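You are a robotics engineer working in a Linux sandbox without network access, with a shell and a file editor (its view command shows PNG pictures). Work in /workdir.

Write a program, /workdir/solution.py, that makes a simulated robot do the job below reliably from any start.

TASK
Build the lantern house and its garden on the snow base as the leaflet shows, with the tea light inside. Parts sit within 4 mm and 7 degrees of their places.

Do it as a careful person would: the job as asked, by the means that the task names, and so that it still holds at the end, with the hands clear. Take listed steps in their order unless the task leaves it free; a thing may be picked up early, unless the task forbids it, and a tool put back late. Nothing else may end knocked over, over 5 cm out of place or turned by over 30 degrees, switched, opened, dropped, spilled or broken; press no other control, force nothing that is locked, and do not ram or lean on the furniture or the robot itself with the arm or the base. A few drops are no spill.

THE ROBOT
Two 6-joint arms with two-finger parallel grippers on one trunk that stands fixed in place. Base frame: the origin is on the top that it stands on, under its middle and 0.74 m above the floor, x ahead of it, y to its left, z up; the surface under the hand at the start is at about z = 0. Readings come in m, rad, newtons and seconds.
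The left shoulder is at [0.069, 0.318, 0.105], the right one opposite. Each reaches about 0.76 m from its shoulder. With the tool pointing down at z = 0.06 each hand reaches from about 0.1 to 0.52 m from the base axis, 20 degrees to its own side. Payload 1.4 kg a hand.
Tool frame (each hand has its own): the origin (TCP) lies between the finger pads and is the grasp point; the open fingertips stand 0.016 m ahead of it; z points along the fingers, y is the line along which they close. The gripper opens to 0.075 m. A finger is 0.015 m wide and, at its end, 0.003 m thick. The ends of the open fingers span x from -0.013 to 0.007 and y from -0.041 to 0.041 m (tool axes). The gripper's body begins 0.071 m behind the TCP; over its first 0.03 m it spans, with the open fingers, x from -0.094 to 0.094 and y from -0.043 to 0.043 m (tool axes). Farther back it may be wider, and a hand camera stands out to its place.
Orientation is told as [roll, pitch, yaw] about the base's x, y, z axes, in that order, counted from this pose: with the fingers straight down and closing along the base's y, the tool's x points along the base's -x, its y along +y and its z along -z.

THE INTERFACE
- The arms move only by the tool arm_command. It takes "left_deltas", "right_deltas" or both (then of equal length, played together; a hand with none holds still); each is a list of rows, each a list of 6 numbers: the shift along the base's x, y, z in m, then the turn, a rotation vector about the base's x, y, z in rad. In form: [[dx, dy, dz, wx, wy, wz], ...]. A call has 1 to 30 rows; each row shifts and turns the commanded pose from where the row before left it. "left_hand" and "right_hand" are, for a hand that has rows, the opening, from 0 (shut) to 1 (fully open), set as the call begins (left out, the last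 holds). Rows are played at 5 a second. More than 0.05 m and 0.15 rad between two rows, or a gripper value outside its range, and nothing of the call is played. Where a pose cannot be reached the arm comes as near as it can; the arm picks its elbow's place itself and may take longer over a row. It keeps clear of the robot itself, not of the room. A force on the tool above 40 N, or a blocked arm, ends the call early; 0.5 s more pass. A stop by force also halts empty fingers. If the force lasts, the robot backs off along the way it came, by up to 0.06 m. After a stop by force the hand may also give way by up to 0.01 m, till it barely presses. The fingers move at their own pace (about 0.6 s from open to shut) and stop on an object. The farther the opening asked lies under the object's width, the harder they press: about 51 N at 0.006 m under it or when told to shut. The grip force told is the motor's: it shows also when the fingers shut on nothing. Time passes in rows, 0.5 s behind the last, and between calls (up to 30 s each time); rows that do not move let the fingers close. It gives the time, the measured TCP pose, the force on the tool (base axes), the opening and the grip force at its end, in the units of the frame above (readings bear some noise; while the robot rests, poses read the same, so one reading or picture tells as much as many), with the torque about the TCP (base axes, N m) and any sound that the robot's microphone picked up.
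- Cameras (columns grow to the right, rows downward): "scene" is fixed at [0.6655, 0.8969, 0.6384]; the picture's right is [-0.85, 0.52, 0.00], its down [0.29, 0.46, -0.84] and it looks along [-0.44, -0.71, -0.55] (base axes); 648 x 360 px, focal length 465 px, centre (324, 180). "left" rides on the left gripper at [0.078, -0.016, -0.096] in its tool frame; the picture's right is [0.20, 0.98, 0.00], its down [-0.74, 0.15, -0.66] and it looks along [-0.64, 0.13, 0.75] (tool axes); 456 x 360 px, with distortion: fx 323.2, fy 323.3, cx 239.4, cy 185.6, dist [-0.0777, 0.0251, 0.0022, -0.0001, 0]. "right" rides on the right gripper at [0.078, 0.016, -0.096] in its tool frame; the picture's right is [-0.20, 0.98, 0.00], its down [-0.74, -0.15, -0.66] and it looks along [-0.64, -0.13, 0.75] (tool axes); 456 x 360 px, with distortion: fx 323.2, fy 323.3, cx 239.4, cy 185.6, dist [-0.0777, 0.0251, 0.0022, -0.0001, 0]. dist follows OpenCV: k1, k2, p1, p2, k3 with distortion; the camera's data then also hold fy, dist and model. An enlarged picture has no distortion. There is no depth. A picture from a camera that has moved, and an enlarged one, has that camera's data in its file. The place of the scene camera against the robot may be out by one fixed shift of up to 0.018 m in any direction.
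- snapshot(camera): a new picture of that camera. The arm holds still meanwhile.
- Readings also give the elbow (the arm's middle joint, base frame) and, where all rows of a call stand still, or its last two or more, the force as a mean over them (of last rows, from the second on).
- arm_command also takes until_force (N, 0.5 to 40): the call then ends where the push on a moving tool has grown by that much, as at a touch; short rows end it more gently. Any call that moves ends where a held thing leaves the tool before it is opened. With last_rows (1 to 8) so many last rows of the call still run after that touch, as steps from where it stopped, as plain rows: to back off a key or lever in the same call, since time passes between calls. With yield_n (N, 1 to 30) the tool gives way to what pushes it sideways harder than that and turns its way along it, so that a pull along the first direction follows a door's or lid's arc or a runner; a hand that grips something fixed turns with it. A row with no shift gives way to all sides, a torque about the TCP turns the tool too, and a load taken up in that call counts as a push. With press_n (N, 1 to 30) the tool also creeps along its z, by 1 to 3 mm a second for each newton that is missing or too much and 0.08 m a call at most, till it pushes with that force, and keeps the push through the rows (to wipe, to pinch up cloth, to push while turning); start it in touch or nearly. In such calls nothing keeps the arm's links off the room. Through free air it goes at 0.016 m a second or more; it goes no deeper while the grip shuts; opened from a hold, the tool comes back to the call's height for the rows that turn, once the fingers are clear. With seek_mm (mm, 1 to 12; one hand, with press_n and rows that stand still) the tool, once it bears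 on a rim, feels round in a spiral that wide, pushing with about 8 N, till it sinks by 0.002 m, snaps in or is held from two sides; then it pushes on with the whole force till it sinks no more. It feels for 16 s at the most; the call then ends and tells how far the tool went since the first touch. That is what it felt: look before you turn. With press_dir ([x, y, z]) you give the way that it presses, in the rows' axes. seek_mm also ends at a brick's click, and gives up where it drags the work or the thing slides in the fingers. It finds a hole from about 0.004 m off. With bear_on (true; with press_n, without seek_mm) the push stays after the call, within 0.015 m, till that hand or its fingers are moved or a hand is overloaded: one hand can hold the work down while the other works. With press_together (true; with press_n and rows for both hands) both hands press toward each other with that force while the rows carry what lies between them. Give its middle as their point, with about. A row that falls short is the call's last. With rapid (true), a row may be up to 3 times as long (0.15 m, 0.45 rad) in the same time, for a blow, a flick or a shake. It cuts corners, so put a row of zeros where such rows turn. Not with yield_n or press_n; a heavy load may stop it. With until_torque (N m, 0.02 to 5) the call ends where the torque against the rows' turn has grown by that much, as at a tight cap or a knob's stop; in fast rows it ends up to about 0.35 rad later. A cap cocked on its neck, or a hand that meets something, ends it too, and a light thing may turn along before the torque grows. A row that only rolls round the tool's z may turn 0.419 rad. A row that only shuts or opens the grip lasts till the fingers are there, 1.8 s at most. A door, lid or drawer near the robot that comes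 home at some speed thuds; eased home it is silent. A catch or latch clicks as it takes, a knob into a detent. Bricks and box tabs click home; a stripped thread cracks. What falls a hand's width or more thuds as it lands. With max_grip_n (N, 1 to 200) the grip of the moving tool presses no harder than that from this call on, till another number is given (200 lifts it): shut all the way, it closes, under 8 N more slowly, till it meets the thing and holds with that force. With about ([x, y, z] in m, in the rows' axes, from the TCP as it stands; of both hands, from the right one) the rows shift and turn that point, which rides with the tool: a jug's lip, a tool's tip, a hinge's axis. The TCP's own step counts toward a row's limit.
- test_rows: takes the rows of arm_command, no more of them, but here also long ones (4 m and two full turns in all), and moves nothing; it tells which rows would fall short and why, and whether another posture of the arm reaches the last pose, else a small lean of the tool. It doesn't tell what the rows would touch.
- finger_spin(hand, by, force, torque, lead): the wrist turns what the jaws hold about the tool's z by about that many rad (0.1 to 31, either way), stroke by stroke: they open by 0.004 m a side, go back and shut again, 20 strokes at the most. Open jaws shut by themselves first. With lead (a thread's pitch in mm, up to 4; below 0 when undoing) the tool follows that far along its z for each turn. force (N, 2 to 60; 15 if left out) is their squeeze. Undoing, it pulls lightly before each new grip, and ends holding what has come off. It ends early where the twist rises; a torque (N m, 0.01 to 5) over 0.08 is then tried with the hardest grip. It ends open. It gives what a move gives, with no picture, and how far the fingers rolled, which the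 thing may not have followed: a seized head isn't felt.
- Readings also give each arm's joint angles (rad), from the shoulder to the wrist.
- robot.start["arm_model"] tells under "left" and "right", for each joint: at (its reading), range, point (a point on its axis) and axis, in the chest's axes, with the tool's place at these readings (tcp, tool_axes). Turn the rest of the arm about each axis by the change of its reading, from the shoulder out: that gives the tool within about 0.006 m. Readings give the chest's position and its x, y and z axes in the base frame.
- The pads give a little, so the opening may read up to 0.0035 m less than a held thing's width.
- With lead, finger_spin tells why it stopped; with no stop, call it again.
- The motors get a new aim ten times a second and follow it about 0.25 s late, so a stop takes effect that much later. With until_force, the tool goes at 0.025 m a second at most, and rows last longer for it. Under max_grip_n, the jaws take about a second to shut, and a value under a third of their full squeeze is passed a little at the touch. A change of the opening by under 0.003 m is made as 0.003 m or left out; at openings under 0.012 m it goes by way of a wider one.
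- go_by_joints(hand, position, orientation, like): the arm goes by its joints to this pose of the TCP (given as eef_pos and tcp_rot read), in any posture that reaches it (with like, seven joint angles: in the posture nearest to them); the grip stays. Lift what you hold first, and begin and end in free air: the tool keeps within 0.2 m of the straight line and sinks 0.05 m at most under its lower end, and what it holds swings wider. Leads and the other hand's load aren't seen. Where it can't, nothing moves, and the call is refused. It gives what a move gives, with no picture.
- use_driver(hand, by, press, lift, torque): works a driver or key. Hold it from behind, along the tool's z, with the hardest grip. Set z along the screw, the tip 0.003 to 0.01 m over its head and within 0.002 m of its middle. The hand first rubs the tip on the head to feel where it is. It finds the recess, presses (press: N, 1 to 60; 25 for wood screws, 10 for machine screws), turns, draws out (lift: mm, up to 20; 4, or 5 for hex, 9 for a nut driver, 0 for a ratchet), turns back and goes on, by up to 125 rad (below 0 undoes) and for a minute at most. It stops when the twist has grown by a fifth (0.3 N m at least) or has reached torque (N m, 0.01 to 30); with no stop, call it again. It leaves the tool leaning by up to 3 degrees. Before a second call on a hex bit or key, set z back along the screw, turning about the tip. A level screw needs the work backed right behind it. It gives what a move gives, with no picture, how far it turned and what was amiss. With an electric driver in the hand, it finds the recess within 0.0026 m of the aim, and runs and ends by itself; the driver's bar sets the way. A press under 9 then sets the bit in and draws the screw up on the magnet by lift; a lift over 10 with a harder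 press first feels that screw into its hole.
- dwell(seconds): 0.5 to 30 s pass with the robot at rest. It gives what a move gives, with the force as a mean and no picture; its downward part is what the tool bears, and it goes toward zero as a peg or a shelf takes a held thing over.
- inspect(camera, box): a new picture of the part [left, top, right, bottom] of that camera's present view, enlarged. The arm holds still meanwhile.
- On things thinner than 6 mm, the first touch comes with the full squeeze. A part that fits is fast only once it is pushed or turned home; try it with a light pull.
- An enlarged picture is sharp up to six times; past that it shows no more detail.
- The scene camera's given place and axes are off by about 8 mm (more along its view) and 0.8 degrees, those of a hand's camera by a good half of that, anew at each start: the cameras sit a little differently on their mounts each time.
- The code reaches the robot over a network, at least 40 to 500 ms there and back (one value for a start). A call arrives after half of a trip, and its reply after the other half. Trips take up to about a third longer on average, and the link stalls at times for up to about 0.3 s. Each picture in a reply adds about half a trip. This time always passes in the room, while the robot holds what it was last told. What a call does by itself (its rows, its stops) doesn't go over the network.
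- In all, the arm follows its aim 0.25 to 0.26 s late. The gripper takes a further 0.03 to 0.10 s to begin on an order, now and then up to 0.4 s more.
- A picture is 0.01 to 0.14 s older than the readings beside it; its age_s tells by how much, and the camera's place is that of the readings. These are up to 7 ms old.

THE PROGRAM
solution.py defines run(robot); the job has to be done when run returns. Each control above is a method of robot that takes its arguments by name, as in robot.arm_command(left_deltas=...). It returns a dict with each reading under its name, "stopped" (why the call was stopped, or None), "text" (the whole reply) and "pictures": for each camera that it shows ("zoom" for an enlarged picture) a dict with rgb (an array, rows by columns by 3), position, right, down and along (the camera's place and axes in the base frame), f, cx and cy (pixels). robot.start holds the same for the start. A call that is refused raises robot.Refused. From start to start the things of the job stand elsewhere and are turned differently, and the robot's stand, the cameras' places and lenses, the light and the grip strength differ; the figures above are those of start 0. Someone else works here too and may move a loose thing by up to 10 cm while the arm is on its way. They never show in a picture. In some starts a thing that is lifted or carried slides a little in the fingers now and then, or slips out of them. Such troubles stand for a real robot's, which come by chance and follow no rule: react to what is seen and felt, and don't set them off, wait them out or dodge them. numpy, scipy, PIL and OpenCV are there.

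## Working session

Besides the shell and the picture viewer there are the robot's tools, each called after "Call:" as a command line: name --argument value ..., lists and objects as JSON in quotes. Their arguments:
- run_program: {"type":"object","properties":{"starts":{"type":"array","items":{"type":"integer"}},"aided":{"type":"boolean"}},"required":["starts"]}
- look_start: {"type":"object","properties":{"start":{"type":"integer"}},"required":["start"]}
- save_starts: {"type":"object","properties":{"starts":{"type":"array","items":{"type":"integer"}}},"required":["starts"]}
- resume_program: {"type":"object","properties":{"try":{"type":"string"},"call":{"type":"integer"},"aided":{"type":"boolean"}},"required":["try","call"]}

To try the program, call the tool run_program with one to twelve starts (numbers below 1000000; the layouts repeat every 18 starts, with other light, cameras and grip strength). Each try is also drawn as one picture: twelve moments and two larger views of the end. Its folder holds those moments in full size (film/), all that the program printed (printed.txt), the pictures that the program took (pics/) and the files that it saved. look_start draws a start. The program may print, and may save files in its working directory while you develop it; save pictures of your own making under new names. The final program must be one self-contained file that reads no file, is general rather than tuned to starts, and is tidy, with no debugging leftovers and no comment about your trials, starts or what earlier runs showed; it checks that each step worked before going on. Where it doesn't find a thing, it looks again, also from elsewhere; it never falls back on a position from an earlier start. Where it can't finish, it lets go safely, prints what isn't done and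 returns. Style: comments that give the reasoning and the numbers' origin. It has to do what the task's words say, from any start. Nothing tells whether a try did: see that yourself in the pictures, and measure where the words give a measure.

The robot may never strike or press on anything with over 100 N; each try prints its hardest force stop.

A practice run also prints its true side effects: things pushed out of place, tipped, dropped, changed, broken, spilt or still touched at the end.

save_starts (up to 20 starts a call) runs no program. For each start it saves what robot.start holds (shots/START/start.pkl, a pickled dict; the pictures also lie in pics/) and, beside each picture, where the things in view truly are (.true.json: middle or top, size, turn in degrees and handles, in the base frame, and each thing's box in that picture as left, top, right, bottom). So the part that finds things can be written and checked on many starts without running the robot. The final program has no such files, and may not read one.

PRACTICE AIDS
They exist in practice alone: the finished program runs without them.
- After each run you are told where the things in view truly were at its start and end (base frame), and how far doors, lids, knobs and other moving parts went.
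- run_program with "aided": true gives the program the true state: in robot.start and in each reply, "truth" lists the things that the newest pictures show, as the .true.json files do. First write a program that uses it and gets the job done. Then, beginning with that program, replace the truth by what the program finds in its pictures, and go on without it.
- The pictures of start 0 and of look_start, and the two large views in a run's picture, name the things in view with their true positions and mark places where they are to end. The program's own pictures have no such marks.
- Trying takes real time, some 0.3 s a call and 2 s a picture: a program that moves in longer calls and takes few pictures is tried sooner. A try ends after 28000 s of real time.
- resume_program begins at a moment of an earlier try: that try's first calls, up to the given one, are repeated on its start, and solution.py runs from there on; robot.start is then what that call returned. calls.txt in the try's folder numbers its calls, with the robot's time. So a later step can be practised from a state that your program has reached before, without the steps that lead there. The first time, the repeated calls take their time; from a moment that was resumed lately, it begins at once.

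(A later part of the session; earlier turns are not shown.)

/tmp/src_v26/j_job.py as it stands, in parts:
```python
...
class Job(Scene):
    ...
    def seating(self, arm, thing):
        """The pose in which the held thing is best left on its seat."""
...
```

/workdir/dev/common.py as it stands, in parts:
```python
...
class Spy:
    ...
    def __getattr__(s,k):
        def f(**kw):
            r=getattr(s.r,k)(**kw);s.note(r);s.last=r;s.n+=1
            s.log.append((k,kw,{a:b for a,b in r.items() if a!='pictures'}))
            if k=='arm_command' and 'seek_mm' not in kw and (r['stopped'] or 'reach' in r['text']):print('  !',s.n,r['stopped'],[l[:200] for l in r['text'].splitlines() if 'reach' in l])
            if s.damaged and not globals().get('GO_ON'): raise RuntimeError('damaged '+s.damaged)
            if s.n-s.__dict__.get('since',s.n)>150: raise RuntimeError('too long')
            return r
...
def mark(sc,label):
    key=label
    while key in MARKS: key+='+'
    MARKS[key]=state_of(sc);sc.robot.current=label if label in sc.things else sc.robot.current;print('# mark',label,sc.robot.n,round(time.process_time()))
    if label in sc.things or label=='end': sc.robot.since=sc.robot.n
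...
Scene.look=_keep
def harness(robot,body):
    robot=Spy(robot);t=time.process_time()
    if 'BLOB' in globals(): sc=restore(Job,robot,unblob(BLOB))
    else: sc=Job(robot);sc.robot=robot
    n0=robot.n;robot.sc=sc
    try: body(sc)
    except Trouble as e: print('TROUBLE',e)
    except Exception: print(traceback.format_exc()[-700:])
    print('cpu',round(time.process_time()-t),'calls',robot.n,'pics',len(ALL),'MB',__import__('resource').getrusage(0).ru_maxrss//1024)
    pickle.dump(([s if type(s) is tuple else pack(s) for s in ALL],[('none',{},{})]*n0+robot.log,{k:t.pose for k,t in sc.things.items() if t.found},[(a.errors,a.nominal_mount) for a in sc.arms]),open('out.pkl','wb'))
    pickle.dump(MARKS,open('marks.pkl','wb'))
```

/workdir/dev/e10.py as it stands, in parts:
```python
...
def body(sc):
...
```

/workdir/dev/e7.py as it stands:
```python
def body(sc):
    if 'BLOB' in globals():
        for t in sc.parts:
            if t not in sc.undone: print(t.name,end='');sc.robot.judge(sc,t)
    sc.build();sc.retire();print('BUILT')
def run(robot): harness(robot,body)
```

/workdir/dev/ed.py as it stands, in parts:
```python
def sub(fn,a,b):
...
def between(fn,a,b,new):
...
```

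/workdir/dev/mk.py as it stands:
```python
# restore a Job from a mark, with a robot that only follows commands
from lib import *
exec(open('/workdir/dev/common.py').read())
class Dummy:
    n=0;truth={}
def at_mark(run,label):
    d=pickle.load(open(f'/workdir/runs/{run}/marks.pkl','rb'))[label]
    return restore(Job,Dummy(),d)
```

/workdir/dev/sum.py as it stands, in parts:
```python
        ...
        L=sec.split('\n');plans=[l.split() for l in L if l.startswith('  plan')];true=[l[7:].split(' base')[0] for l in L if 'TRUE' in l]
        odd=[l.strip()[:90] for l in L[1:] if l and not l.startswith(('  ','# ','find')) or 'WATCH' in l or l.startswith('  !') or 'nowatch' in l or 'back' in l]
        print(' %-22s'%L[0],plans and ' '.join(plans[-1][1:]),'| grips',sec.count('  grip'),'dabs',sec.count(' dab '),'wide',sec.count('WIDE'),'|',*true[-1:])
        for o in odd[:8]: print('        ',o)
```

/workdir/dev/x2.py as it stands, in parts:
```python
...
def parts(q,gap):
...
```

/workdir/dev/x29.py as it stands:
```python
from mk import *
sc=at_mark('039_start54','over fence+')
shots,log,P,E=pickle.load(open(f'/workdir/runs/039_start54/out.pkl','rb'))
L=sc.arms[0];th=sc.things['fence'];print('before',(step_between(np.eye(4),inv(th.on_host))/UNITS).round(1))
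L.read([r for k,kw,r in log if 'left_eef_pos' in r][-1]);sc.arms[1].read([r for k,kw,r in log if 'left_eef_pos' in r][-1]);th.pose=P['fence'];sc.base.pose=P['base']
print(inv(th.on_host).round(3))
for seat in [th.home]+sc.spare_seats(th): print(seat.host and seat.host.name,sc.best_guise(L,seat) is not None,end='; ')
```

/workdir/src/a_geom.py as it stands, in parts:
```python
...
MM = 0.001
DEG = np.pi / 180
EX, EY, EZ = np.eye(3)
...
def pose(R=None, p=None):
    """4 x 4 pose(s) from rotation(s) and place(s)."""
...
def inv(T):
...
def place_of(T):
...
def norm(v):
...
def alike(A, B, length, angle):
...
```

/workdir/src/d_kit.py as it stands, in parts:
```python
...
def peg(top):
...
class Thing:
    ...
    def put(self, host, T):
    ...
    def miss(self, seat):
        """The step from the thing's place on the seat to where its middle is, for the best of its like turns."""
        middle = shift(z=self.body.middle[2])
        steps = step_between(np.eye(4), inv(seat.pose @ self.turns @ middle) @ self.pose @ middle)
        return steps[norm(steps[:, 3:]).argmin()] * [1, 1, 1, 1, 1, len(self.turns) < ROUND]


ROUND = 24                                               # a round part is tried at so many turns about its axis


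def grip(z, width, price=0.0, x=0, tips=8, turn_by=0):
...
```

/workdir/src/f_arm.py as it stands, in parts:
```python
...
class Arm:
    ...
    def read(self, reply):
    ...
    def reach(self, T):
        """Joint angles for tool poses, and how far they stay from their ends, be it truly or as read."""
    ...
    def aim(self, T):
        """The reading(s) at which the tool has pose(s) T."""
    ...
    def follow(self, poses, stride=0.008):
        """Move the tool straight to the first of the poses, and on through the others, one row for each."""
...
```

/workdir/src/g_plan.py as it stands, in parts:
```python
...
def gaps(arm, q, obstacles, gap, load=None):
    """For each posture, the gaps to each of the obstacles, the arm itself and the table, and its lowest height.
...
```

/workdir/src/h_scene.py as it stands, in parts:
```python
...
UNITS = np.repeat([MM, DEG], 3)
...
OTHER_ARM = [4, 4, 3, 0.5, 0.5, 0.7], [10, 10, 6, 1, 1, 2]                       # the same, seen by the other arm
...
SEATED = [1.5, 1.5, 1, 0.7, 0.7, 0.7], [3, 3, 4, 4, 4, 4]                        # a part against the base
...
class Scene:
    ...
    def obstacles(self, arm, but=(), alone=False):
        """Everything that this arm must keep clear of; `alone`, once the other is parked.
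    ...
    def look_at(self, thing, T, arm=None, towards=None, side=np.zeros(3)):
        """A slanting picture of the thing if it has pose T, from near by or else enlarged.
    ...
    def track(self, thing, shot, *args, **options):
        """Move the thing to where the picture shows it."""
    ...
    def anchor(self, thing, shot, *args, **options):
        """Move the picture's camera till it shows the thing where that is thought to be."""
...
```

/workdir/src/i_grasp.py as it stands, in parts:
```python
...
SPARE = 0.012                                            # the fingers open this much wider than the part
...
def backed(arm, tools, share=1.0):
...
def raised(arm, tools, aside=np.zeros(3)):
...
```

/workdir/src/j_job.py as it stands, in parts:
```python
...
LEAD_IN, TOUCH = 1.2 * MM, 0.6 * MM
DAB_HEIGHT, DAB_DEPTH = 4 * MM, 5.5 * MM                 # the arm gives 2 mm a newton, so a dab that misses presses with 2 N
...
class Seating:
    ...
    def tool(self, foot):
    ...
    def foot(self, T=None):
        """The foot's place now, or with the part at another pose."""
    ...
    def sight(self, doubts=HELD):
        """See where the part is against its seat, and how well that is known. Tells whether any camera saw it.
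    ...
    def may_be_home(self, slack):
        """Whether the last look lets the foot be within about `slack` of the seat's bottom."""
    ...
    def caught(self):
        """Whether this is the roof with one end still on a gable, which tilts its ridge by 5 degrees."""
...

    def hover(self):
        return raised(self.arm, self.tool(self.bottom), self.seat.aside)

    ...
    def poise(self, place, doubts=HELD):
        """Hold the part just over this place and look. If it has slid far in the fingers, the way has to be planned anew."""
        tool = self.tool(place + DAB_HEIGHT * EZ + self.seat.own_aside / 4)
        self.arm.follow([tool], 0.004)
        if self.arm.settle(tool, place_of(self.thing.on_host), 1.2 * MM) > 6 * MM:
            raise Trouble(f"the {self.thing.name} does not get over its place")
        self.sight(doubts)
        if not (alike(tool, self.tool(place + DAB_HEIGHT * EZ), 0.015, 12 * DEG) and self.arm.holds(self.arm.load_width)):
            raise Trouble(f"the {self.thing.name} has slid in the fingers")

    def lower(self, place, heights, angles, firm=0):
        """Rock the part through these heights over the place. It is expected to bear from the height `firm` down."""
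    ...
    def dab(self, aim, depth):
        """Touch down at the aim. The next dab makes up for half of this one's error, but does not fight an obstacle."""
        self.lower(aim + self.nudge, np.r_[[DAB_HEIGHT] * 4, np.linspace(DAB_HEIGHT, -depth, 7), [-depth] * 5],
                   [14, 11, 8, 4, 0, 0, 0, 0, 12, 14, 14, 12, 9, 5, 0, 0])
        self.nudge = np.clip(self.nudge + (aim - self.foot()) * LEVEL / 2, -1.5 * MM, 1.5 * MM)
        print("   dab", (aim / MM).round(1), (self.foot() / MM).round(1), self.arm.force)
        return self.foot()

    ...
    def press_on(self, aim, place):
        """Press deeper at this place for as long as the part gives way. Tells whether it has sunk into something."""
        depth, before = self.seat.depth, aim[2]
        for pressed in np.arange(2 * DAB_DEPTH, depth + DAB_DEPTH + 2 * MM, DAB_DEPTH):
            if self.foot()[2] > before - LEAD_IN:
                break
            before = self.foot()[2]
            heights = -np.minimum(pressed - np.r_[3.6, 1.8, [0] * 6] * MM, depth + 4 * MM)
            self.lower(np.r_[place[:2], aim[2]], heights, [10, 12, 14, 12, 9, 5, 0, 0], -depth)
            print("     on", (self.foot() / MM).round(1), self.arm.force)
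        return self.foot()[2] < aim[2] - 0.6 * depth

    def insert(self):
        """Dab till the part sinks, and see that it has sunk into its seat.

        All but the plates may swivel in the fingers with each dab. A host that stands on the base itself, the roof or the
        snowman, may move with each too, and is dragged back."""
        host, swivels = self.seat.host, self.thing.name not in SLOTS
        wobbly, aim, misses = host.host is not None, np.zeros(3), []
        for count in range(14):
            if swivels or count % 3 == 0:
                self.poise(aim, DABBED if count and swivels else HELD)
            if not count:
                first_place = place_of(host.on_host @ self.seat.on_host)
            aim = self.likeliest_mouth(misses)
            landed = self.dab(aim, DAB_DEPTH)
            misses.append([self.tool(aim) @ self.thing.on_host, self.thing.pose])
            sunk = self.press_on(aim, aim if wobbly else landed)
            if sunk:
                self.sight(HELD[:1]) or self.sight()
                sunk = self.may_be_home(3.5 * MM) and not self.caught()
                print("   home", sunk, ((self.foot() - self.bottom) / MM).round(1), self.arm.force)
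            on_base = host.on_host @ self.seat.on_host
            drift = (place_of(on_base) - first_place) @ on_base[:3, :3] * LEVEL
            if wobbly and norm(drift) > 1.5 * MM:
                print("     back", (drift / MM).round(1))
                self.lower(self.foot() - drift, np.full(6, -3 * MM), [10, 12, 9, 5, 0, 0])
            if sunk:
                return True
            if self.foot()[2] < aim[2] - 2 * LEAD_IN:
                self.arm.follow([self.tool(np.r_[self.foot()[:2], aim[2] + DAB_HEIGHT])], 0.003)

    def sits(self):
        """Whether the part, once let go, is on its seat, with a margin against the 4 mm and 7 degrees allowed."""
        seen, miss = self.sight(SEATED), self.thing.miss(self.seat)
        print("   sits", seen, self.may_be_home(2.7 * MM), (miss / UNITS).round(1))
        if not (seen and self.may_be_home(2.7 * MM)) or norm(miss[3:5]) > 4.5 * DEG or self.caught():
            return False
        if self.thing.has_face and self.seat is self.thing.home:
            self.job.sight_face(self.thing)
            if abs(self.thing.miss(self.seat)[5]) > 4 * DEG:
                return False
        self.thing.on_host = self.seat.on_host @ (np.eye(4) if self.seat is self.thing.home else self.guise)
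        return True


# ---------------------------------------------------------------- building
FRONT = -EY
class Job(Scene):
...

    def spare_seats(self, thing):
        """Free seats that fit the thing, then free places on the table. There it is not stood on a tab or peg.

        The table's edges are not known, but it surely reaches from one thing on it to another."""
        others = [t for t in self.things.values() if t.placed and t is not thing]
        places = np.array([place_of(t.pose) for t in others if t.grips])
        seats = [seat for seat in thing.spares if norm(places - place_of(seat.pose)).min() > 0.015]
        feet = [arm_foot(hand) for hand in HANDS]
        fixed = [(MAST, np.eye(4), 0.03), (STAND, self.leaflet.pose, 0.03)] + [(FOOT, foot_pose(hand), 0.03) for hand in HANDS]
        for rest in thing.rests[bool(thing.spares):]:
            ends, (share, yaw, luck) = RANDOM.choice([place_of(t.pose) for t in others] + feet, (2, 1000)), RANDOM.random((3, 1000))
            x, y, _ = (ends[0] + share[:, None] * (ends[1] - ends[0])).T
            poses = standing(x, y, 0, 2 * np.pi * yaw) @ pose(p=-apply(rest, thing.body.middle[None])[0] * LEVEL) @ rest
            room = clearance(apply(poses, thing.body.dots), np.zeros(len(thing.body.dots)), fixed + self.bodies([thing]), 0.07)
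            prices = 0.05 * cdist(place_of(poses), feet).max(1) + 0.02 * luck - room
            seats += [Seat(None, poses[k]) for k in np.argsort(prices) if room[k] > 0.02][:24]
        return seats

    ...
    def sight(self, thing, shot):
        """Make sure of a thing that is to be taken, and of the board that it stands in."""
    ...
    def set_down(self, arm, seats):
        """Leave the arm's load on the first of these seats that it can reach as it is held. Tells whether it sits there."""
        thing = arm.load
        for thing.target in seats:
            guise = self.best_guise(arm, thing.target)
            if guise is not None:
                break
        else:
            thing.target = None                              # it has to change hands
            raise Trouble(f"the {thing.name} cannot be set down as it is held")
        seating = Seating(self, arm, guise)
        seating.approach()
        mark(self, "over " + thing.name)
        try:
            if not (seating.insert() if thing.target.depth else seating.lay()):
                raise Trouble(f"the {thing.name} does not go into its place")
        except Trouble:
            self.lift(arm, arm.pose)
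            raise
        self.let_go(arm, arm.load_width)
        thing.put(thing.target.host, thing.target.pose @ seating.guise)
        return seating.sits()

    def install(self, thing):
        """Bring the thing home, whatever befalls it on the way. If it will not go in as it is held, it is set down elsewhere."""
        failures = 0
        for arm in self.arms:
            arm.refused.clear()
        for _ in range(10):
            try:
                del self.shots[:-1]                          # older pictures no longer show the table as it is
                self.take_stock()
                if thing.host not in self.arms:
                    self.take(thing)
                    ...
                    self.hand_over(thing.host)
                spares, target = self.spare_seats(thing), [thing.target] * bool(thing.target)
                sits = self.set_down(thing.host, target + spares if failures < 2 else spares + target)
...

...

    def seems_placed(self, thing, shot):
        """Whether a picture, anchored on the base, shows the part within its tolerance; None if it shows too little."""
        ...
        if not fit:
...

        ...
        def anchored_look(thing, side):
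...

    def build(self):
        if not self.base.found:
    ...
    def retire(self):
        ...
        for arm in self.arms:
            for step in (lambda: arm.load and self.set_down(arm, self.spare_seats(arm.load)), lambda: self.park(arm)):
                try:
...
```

```bash
cd /workdir/dev; cat >> x29.py <<'E'
print()
arm=L;thing=th
obs=[(body, T, margin - 3 * MM) for body, T, margin in sc.obstacles(arm, alone=True)]
for seat in [th.home]+sc.spare_seats(th)[:2]+sc.spare_seats(th)[-2:]:
  tools=seat.pose @ thing.guises @ inv(thing.on_host);itself=[(thing.body, seat.pose, -4 * MM)]
  for way, more in ((lambda x: x, []), (lambda x: raised(arm, x, seat.aside), []),(lambda x: backed(arm, x, 0.5), itself), (lambda x: backed(arm, x), itself)):
    q,room=arm.reach(way(tools));have,low=gaps(arm,q,obs+more,arm.load_width+SPARE)
    print(room.round(2),have.min(1).round(3),have.argmin(1),len(obs),low.round(3),end=' | ')
  print()
E
OMP_NUM_THREADS=1 python x29.py | tail -5
```

```text
[0.03 0.11] [ 0.016 -0.01 ] [10 19] 26 [0.033 0.034] | [0.06 0.12] [ 0.02  -0.015] [23 19] 26 [0.062 0.062] | [0.08 0.15] [ 0.009 -0.012] [26 19] 26 [0.057 0.058] | [0.14 0.17] [ 0.03  -0.003] [26 19] 26 [0.081 0.081] | 
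[-1.   -0.08] [-0.013  0.016] [19 12] 26 [0.008 0.028] | [-1.   -0.08] [-0.008  0.04 ] [19  0] 26 [0.03  0.056] | [-1.   -0.06] [-0.008  0.009] [19 26] 26 [0.025 0.051] | [-1.   -0.04] [-0.005  0.031] [20 26] 26 [0.041 0.075] | 
[-1.   -0.16] [0.002 0.016] [19 12] 26 [0.015 0.028] | [-1.   -0.16] [0.008 0.028] [20 23] 26 [0.038 0.056] | [-1.   -0.14] [0.008 0.01 ] [19 26] 26 [0.033 0.052] | [-1.   -0.12] [0.009 0.012] [20 23] 26 [0.05  0.075] | 
[-0.3  -0.67] [-0.045 -0.036] [27 27] 26 [-0.05  -0.041] | [-0.3  -0.55] [-0.045 -0.019] [27 13] 26 [-0.05  -0.013] | [-0.36 -0.81] [-0.062 -0.035] [28 28] 26 [-0.067 -0.04 ] | [-0.42 -0.99] [-0.056 -0.035] [28 28] 26 [-0.061 -0.04 ] | 
[-0.29 -2.6 ] [-0.08  -0.117] [27 27] 26 [-0.085 -0.122] | [-0.27 -0.66] [-0.067 -0.086] [27 27] 26 [-0.072 -0.091] | [-0.14 -0.17] [-0.093 -0.098] [28 28] 26 [-0.098 -0.103] | [-0.03  0.11] [-0.085 -0.085] [28 28] 26 [-0.09 -0.09] | 
```

```bash
cd /workdir; for f in runs/03[89]*/printed.txt; do python - $f <<'E'
import sys,re
L=open(sys.argv[1]).read().split('\n');cur=None
for i,l in enumerate(L):
    if l.startswith('# mark over'): cur=l
    if l.startswith('   sits') and not any(x.startswith(('  TRUE',)) for x in L[i+1:i+5]):
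        print('==',sys.argv[1][5:16],cur)
        for x in L[i-4:i+2]:
            if 'base' not in x and 'fused' not in x: print('  ',x[:120])
E
done; awk '/# mark over white gable/{f=1} f' runs/039_start60/printed.txt | cut -c1-120 | grep -v "base\|fused"| head -34
```

```text
== 038_start60 # mark over roof 223 163
      track r roof  0.94 223 [-3.4  0.8  0.1] [-0.1  0.1  0.2]
      track l roof  0.95 238 [-2.1 -0.6 -0.7] [0.2 0.  0.2]
      = foot [-3.1 -0.6 -6.4] true-est [-0.  1. -0.] tilt 0 0.1
      sits True False [-3.1 -0.7  0.6  0.1  0.1  0.1]
     plan left 2.0 0 -25 
== 038_start70 # mark over tall tree 293 184
      track l tall tree  0.95 180 [ 0.5 -0.1 -0.3] [-0.1  0.2 -0. ]
      track r tall tree  0.58 91 [-0.2  0.   0.5] [0.  0.1 0. ]
      = foot [-0.1 -0.1 -9.9] true-est [ 0.  0. -0.] tilt 0 0.4
      sits True True [0.1 0.1 0.1 0.1 0.1 0. ]
     plan left 1.8 0 15 
== 039_start54 # mark over chimney 316 188
      track r chimney  0.69 54 [ 0.5  0.8 -1.1] [-1.7  1.4 -0. ]
      track l chimney  0.75 61 [-0.3  0.1 -0.3] [ 0.2  0.3 -0. ]
      = foot [  0.1   0.2 -10.4] true-est [ 0. -0.  0.] tilt 0 0.9
      sits True True [ 0.  -0.2 -0.4  0.9 -0.1  0. ]
     plan left 1.7 0 -20 
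== 039_start54 # mark over fence 561 273
      track l fence WIDE 0.72 135 [ 4.9 -1.7  2.4] [9.8 1.2 0.5]
      = foot [-4.5 -2.4 -7. ] true-est [ 7.  2. -2.] tilt 0 8.5
      sits True False [-7.6 -0.3  2.2 -5.6 -8.1  0.8]
     plan left 5.4 1 10 
== 039_start70 # mark over tall tree 298 187
      track l tall tree  0.85 159 [-0.1 -0.   0.4] [-0.3 -0.  -0. ]
      track r tall tree  0.51 81 [0.  0.1 0.5] [ 0.   0.2 -0. ]
      = foot [-0.  -0.  -9.7] true-est [ 0. -0. -0.] tilt 0 0.5
      sits True True [-0.   0.2  0.3 -0.2 -0.   0. ]
     plan left 1.8 0 15 
# mark over white gable 194 144
   track r white gable  0.84 163 [ 1.1  0.1 -1.8] [-0.6 -0.3  0.4]
   track l white gable  0.71 105 [-1.4 -0.1  0.3] [0.  0.7 0.1]
   = foot [-0.4  2.3  2.8] true-est [ 0. -0. -0.] tilt 1 0.6
   dab [ 0. -0.  0.] [-0.2 -0.9 -5.4] [-0.3  0.7 -0.6]
     on [-0.1 -0.7 -5.5] [-1.  -0.5  3.1]
   dab [-0.2  0.7 -3.8] [ 0.2 -0.7 -5.7] [-0.3  0.9  1.9]
     on [ 0.6 -0.3 -5.9] [0.  0.6 5.4]
   dab [-0.2  1.1 -4.5] [-0.1 -0.2 -5.8] [-1.1  0.3  2.6]
     on [ 0.8 -0.  -6. ] [-1.6  0.3  4.8]
   track r white gable  0.8 125 [ 0.1 -0.3 -3.6] [0.3 0.1 0.1]
   track l white gable  0.85 106 [ 0.2 -0.2  1.3] [-0.2 -0.1 -0. ]
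   = foot [-0.3  0.3 -3.5] true-est [ 0. -0. -0.] tilt 1 0.9
   dab [-0.2  1.  -4.9] [-0.3 -0.5 -8.2] [-0.8  0.2 -0.3]
     on [ 0.4 -0.6 -8.7] [-1.5  0.1  4.5]
   dab [ 0.8  0.1 -4. ] [ 0.5 -0.9 -8.5] [-1.5 -0.3  0. ]
     on [ 1.1 -1.  -8.6] [-0.6  0.3  3.8]
   dab [ 0.1  1.5 -4.7] [1.9 7.2 0.6] [-2.   0.8  4.1]
the white gable does not get over its place; trying again
  watch 200 0.77 0.92 0.37 [ 0.22  0.62 -0.75] 0.7
   track r white gable  0.93 194 [ 0.6  0.5 -1.1] [ 0.5 -0.4  0.3]
   track l white gable  0.62 95 [-0.2 -0.   0.4] [0.1 0.1 0.1]
   = foot [-1.6 11.3 20.8] true-est [ 1. -0. -1.] tilt 1 0.8
# mark over white gable 228 154
   track r white gable  0.92 173 [ 0.3  0.3 -0.3] [ 0.4 -0.3  0.3]
   track l white gable  0.74 114 [-0.2 -0.   0.6] [-0.  0. -0.]
   = foot [-1.2  3.4  3.9] true-est [ 1.  1. -1.] tilt 0 0.4
   dab [-0.   0.1  0.1] [ 0.2 -1.  -4.7] [ 0.3 -0.6 -0.1]
     on [ 1.1 -1.2 -8.9] [1.2 0.3 0.5]
     on [ 0.8 -0.7 -8.9] [0.4 0.4 1.5]
   track r white gable  0.91 94 [ 0.6  0.3 -0.9] [0.4 0.1 0.2]
   track l white gable  0.86 72 [-0.1 -0.   0.6] [-0.  -0.3  0.1]
   = foot [-0.   0.4 -9.3] true-est [ 0.  0. -0.] tilt 1 0.5
   home True [-0.   0.4  0.2] [0.4 0.4 1.5]
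```

```bash
cd /workdir/dev; python - <<'E'
from ed import *
sub('j_job','''    def hover(self):''','''    def over(self, place):
        """The foot's place just over this one. A dab that jammed half way in makes the mouth seem lower than it is."""
        return np.r_[place[:2], max(place[2], 0) + DAB_HEIGHT]

    def hover(self):''')
sub('j_job','''        tool = self.tool(place + DAB_HEIGHT * EZ + self.seat.own_aside / 4)''','''        tool = self.tool(self.over(place) + self.seat.own_aside / 4)''')
sub('j_job','''alike(tool, self.tool(place + DAB_HEIGHT * EZ), 0.015''','''alike(tool, self.tool(self.over(place)), 0.015''')
sub('j_job','''        self.lower(aim + self.nudge, np.r_[[DAB_HEIGHT] * 4, np.linspace(DAB_HEIGHT, -depth, 7), [-depth] * 5],
                   [14, 11, 8, 4, 0, 0, 0, 0, 12, 14, 14, 12, 9, 5, 0, 0])''','''        heights = np.interp(np.arange(16), [4, 10], [self.over(aim)[2] - aim[2], -depth])
        self.lower(aim + self.nudge, heights, [14, 11, 8, 4, 0, 0, 0, 0, 12, 14, 14, 12, 9, 5, 0, 0])''')
sub('j_job','''        return self.foot()[2] < aim[2] - 0.6 * depth''','''        return self.foot()[2] < max(aim[2], -0.2 * depth) - 0.6 * depth''')
sub('j_job','''            if self.foot()[2] < aim[2] - 2 * LEAD_IN:
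                self.arm.follow([self.tool(np.r_[self.foot()[:2], aim[2] + DAB_HEIGHT])], 0.003)''','''            if self.foot()[2] < max(aim[2], 0) - 2 * LEAD_IN:
                self.arm.follow([self.tool(self.over(np.r_[self.foot()[:2], aim[2]]))], 0.003)''')
between('j_job','    def sits(self):','        if self.thing.has_face and self.seat is self.thing.home:','''    def sits(self):
        """Whether the part, once let go, is on its seat, with a margin against the 4 mm and 7 degrees allowed.

        Taking it out again has its risks too, so a doubtful part is first looked at from better places."""
        self.thing.put(self.seat.host, self.seat.pose @ self.guise)
        good = self.sight(SEATED) and self.may_be_home(2.7 * MM) and norm(self.thing.miss(self.seat)[3:5]) < 4.5 * DEG
        print("   sits", good, (self.thing.miss(self.seat) / UNITS).round(1))
        if not good and self.seat.host:
            self.thing.pose = self.seat.pose @ self.guise
            good = self.job.examine(self.thing) and self.thing.within(self.seat, 3 * MM, 5.5 * DEG)
            print("   examined", good, (self.thing.miss(self.seat) / UNITS).round(1))
        if not good or self.caught():
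            return False
''')
sub('j_job','''        thing.put(thing.target.host, thing.target.pose @ seating.guise)
''','')
sub('d_kit','''        return steps[norm(steps[:, 3:]).argmin()] * [1, 1, 1, 1, 1, len(self.turns) < ROUND]
''','''        return steps[norm(steps[:, 3:]).argmin()] * [1, 1, 1, 1, 1, len(self.turns) < ROUND]

    def within(self, seat, length, tilt):
        miss = self.miss(seat)
        return norm(miss[:3]) < length and norm(miss[3:5]) < tilt
''')
between('j_job','    def seems_placed(self','    def build(self):','''    def anchored_look(self, thing, side):
        """A picture of the thing from that side, with the camera placed by the board that bears it."""
        shot = self.look_at(thing, thing.pose, side=side)
        return shot and self.anchor(thing.root, shot, OTHER_ARM, pose(p=place_of(thing.pose))) and shot

    def examine(self, thing):
        """Place a seated part against its board, from near by and from two sides. Tells whether it was seen."""
        shots = [self.anchored_look(thing, side) for side in (EX / 2 + EY, EX / 2 - EY)]
        return any([self.track(thing, shot, SEATED) for shot in shots if shot])

    def strays(self):
        """The parts that later steps have put out of place. All are seen from two sides, and doubtful ones examined."""
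        def doubtful(thing, shot):
            fit = shot and self.fit(thing, shot, SEATED)
            return fit is False or fit and not alike(*(T @ pose(p=thing.body.middle) for T in (thing.pose, fit.pose)), 3 * MM, 5 * DEG)

        overviews = [self.anchored_look(self.base, side) or None for side in (FRONT + EX, FRONT - EX)]
        return [thing for thing in self.parts[1:]            # the tea light is shut in
                if any(doubtful(thing, shot) for shot in overviews)
                and not (self.examine(thing) and thing.within(thing.home, 3.7 * MM, 6.5 * DEG))]

''')
sub('j_job','''    def spare_seats(self, thing):
        """Free seats that fit the thing, then free places on the table. There it is not stood on a tab or peg.
''','''    def spare_seats(self, thing, anyhow=False):
        """Free seats that fit the thing, then free places on the table. There it is stood on a tab or peg only if need be.
''')
sub('j_job','thing.rests[bool(thing.spares):]','thing.rests[bool(thing.spares) and not anyhow:]')
sub('j_job','spares, target = self.spare_seats(thing), [thing.target]','spares, target = self.spare_seats(thing, failures > 2), [thing.target]')
sub('j_job','for _ in range(10):\n            try:','for _ in range(14):\n            try:')
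sub('j_job','self.set_down(arm, self.spare_seats(arm.load))','self.set_down(arm, self.spare_seats(arm.load) + self.spare_seats(arm.load, True))')
s=open('common.py').read()
s=s.replace("print('# mark',label,sc.robot.n,round(time.process_time()))","print('# mark',label,sc.robot.n,round(time.process_time()),__import__('resource').getrusage(0).ru_maxrss//1024)")
s=s.replace("def harness(robot,body):\n","def harness(robot,body):\n    import sys,io\n    real=sys.stdout;sys.stdout=open('log.txt','w',buffering=1)\n")
s+="    sys.stdout.close();sys.stdout=real;print(''.join(l[:150] for l in open('log.txt').readlines()[-2:]))\n"
s=s.replace("s.n-s.__dict__.get('since',s.n)>150","s.n-s.__dict__.get('since',s.n)>300")
open('common.py','w').write(s)
s=open('sum.py').read()
s=s.replace("import sys,re\nfor d in sys.argv[1:]:\n    txt=open(f'/workdir/runs/{d}/printed.txt').read();","import sys,re,glob,os\nfor d in [os.path.basename(x) for a in sys.argv[1:] for x in sorted(glob.glob(f'/workdir/runs/{a}*'))]:\n    txt=open(f'/workdir/runs/{d}/'+('log.txt' if os.path.exists(f'/workdir/runs/{d}/log.txt') else 'printed.txt')).read();")
s=s.replace("or 'back' in l]","or 'back' in l or 'examined' in l or 'resync' in l]")
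s=s.replace("        print(' %-22s'","        if odd or sec.count('  grip')>1 or sec.count(' dab ')>4 or os.environ.get('ALL') or (true and max(map(abs,map(float,re.findall(r'-?\\d+\\.',true[-1].split('foot')[0]))))>2): print(' %-22s'")
open('sum.py','w').write(s)
E
cd ..; python dev/sum.py 039_start70; sed -n '/def sits/,/^# ----/p' src/j_job.py; cat dev/e10.py
```

```text
== 039_start70
  survey:  finds 9
 chimney 245 157        right 2.3 0 -30 | grips 1 dabs 1 wide 0 | [ 0. -3.  1.] foot 0.141 tilt 0 yaw -99
 tall tree 283 172      left 2.1 0 15 | grips 2 dabs 2 wide 0 | [ 0. -0. -0.] foot 0.01 tilt 0 yaw -6
 hat 484 246            right 3.5 0 5 | grips 1 dabs 2 wide 0 | [ 0. -0.  0.] foot 0.076 tilt 1 yaw -78
         WATCH 510 snowman (array([ 0.26 , -0.052,  0.048]), 0) -> [ 0.262 -0.051  0.048] 4 -90.0
         WATCH 512 snowman (array([ 0.262, -0.051,  0.048]), 4) -> [ 0.26  -0.052  0.048] 0 -90.0
 end 525 263            [] | grips 0 dabs 0 wide 0 |
         BUILT
         cpu 270 calls 532 pics 192 MB 1490
    def sits(self):
        """Whether the part, once let go, is on its seat, with a margin against the 4 mm and 7 degrees allowed.

        Taking it out again has its risks too, so a doubtful part is first looked at from better places."""
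        self.thing.put(self.seat.host, self.seat.pose @ self.guise)
        good = self.sight(SEATED) and self.may_be_home(2.7 * MM) and norm(self.thing.miss(self.seat)[3:5]) < 4.5 * DEG
        print("   sits", good, (self.thing.miss(self.seat) / UNITS).round(1))
        if not good and self.seat.host:
            self.thing.pose = self.seat.pose @ self.guise
            good = self.job.examine(self.thing) and self.thing.within(self.seat, 3 * MM, 5.5 * DEG)
            print("   examined", good, (self.thing.miss(self.seat) / UNITS).round(1))
        if not good or self.caught():
            return False
        if self.thing.has_face and self.seat is self.thing.home:
            self.job.sight_face(self.thing)
            if abs(self.thing.miss(self.seat)[5]) > 4 * DEG:
                return False
        self.thing.on_host = self.seat.on_host @ (np.eye(4) if self.seat is self.thing.home else self.guise)
        return True


# ---------------------------------------------------------------- building
DROP={}
_play=Arm.play
def _dropping(arm,path,rest=1):
    if arm.load and DROP.pop(arm.load.name,None):
        k=max(1,int(len(path)*RANDOM.uniform(0.05,0.6)))
        _play(arm,path[:k],0);print('DROP',arm.load.name,place_of(arm.load.pose).round(3),arm.robot.n)
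        arm.set_gap(arm.gap+0.01,2);arm.set_gap(0,4)
        raise Trouble('emulated slip')
    _play(arm,path,rest)
Arm.play=_dropping
GO_ON=True
def body(sc):
    if not sc.base.found: sc.survey()
    rng=np.random.default_rng(int(abs(sc.robot.start['right_eef_pos'][0])*1e4+sc.robot.start['pictures']['left']['rgb'].sum()%1000))
    lying=[t.name for t in sc.parts if tilt_of(t.pose)>1]
    names=lying+list(rng.permutation(['tea light','left wall','red gable','star','tall tree','small tree','snowman','fence'])[:2 if lying else 3])
    for n in dict.fromkeys(names):
        t=sc.things[n]
        if n not in lying: DROP[n]=True
        mark(sc,n)
        try: sc.install(t);sc.robot.judge(sc,t);sc.undone.remove(t)
        except Trouble as e: print('TROUBLE',e);sc.retire()
    print('END')
def run(robot): harness(robot,body)
```

```bash
cd /workdir; dev/build.sh dev/common.py dev/e7.py; python -c "import solution; print('ok')"; wc -l src/*.py dev/common.py dev/e7.py; cat dev/build.sh
```

```text
2565 solution.py
ok
   140 src/a_geom.py
    68 src/b_kin.py
   235 src/c_solid.py
   239 src/d_kit.py
    60 src/d_tool.py
   283 src/e_vision.py
   238 src/f_arm.py
   152 src/g_plan.py
   352 src/h_scene.py
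   136 src/i_grasp.py
   561 src/j_job.py
    95 dev/common.py
     6 dev/e7.py
  2565 total
#!/bin/bash
cd /workdir; cat src/*.py "$@" > solution.py; python -c "import ast;ast.parse(open('/workdir/solution.py').read())"; wc -l solution.py
```

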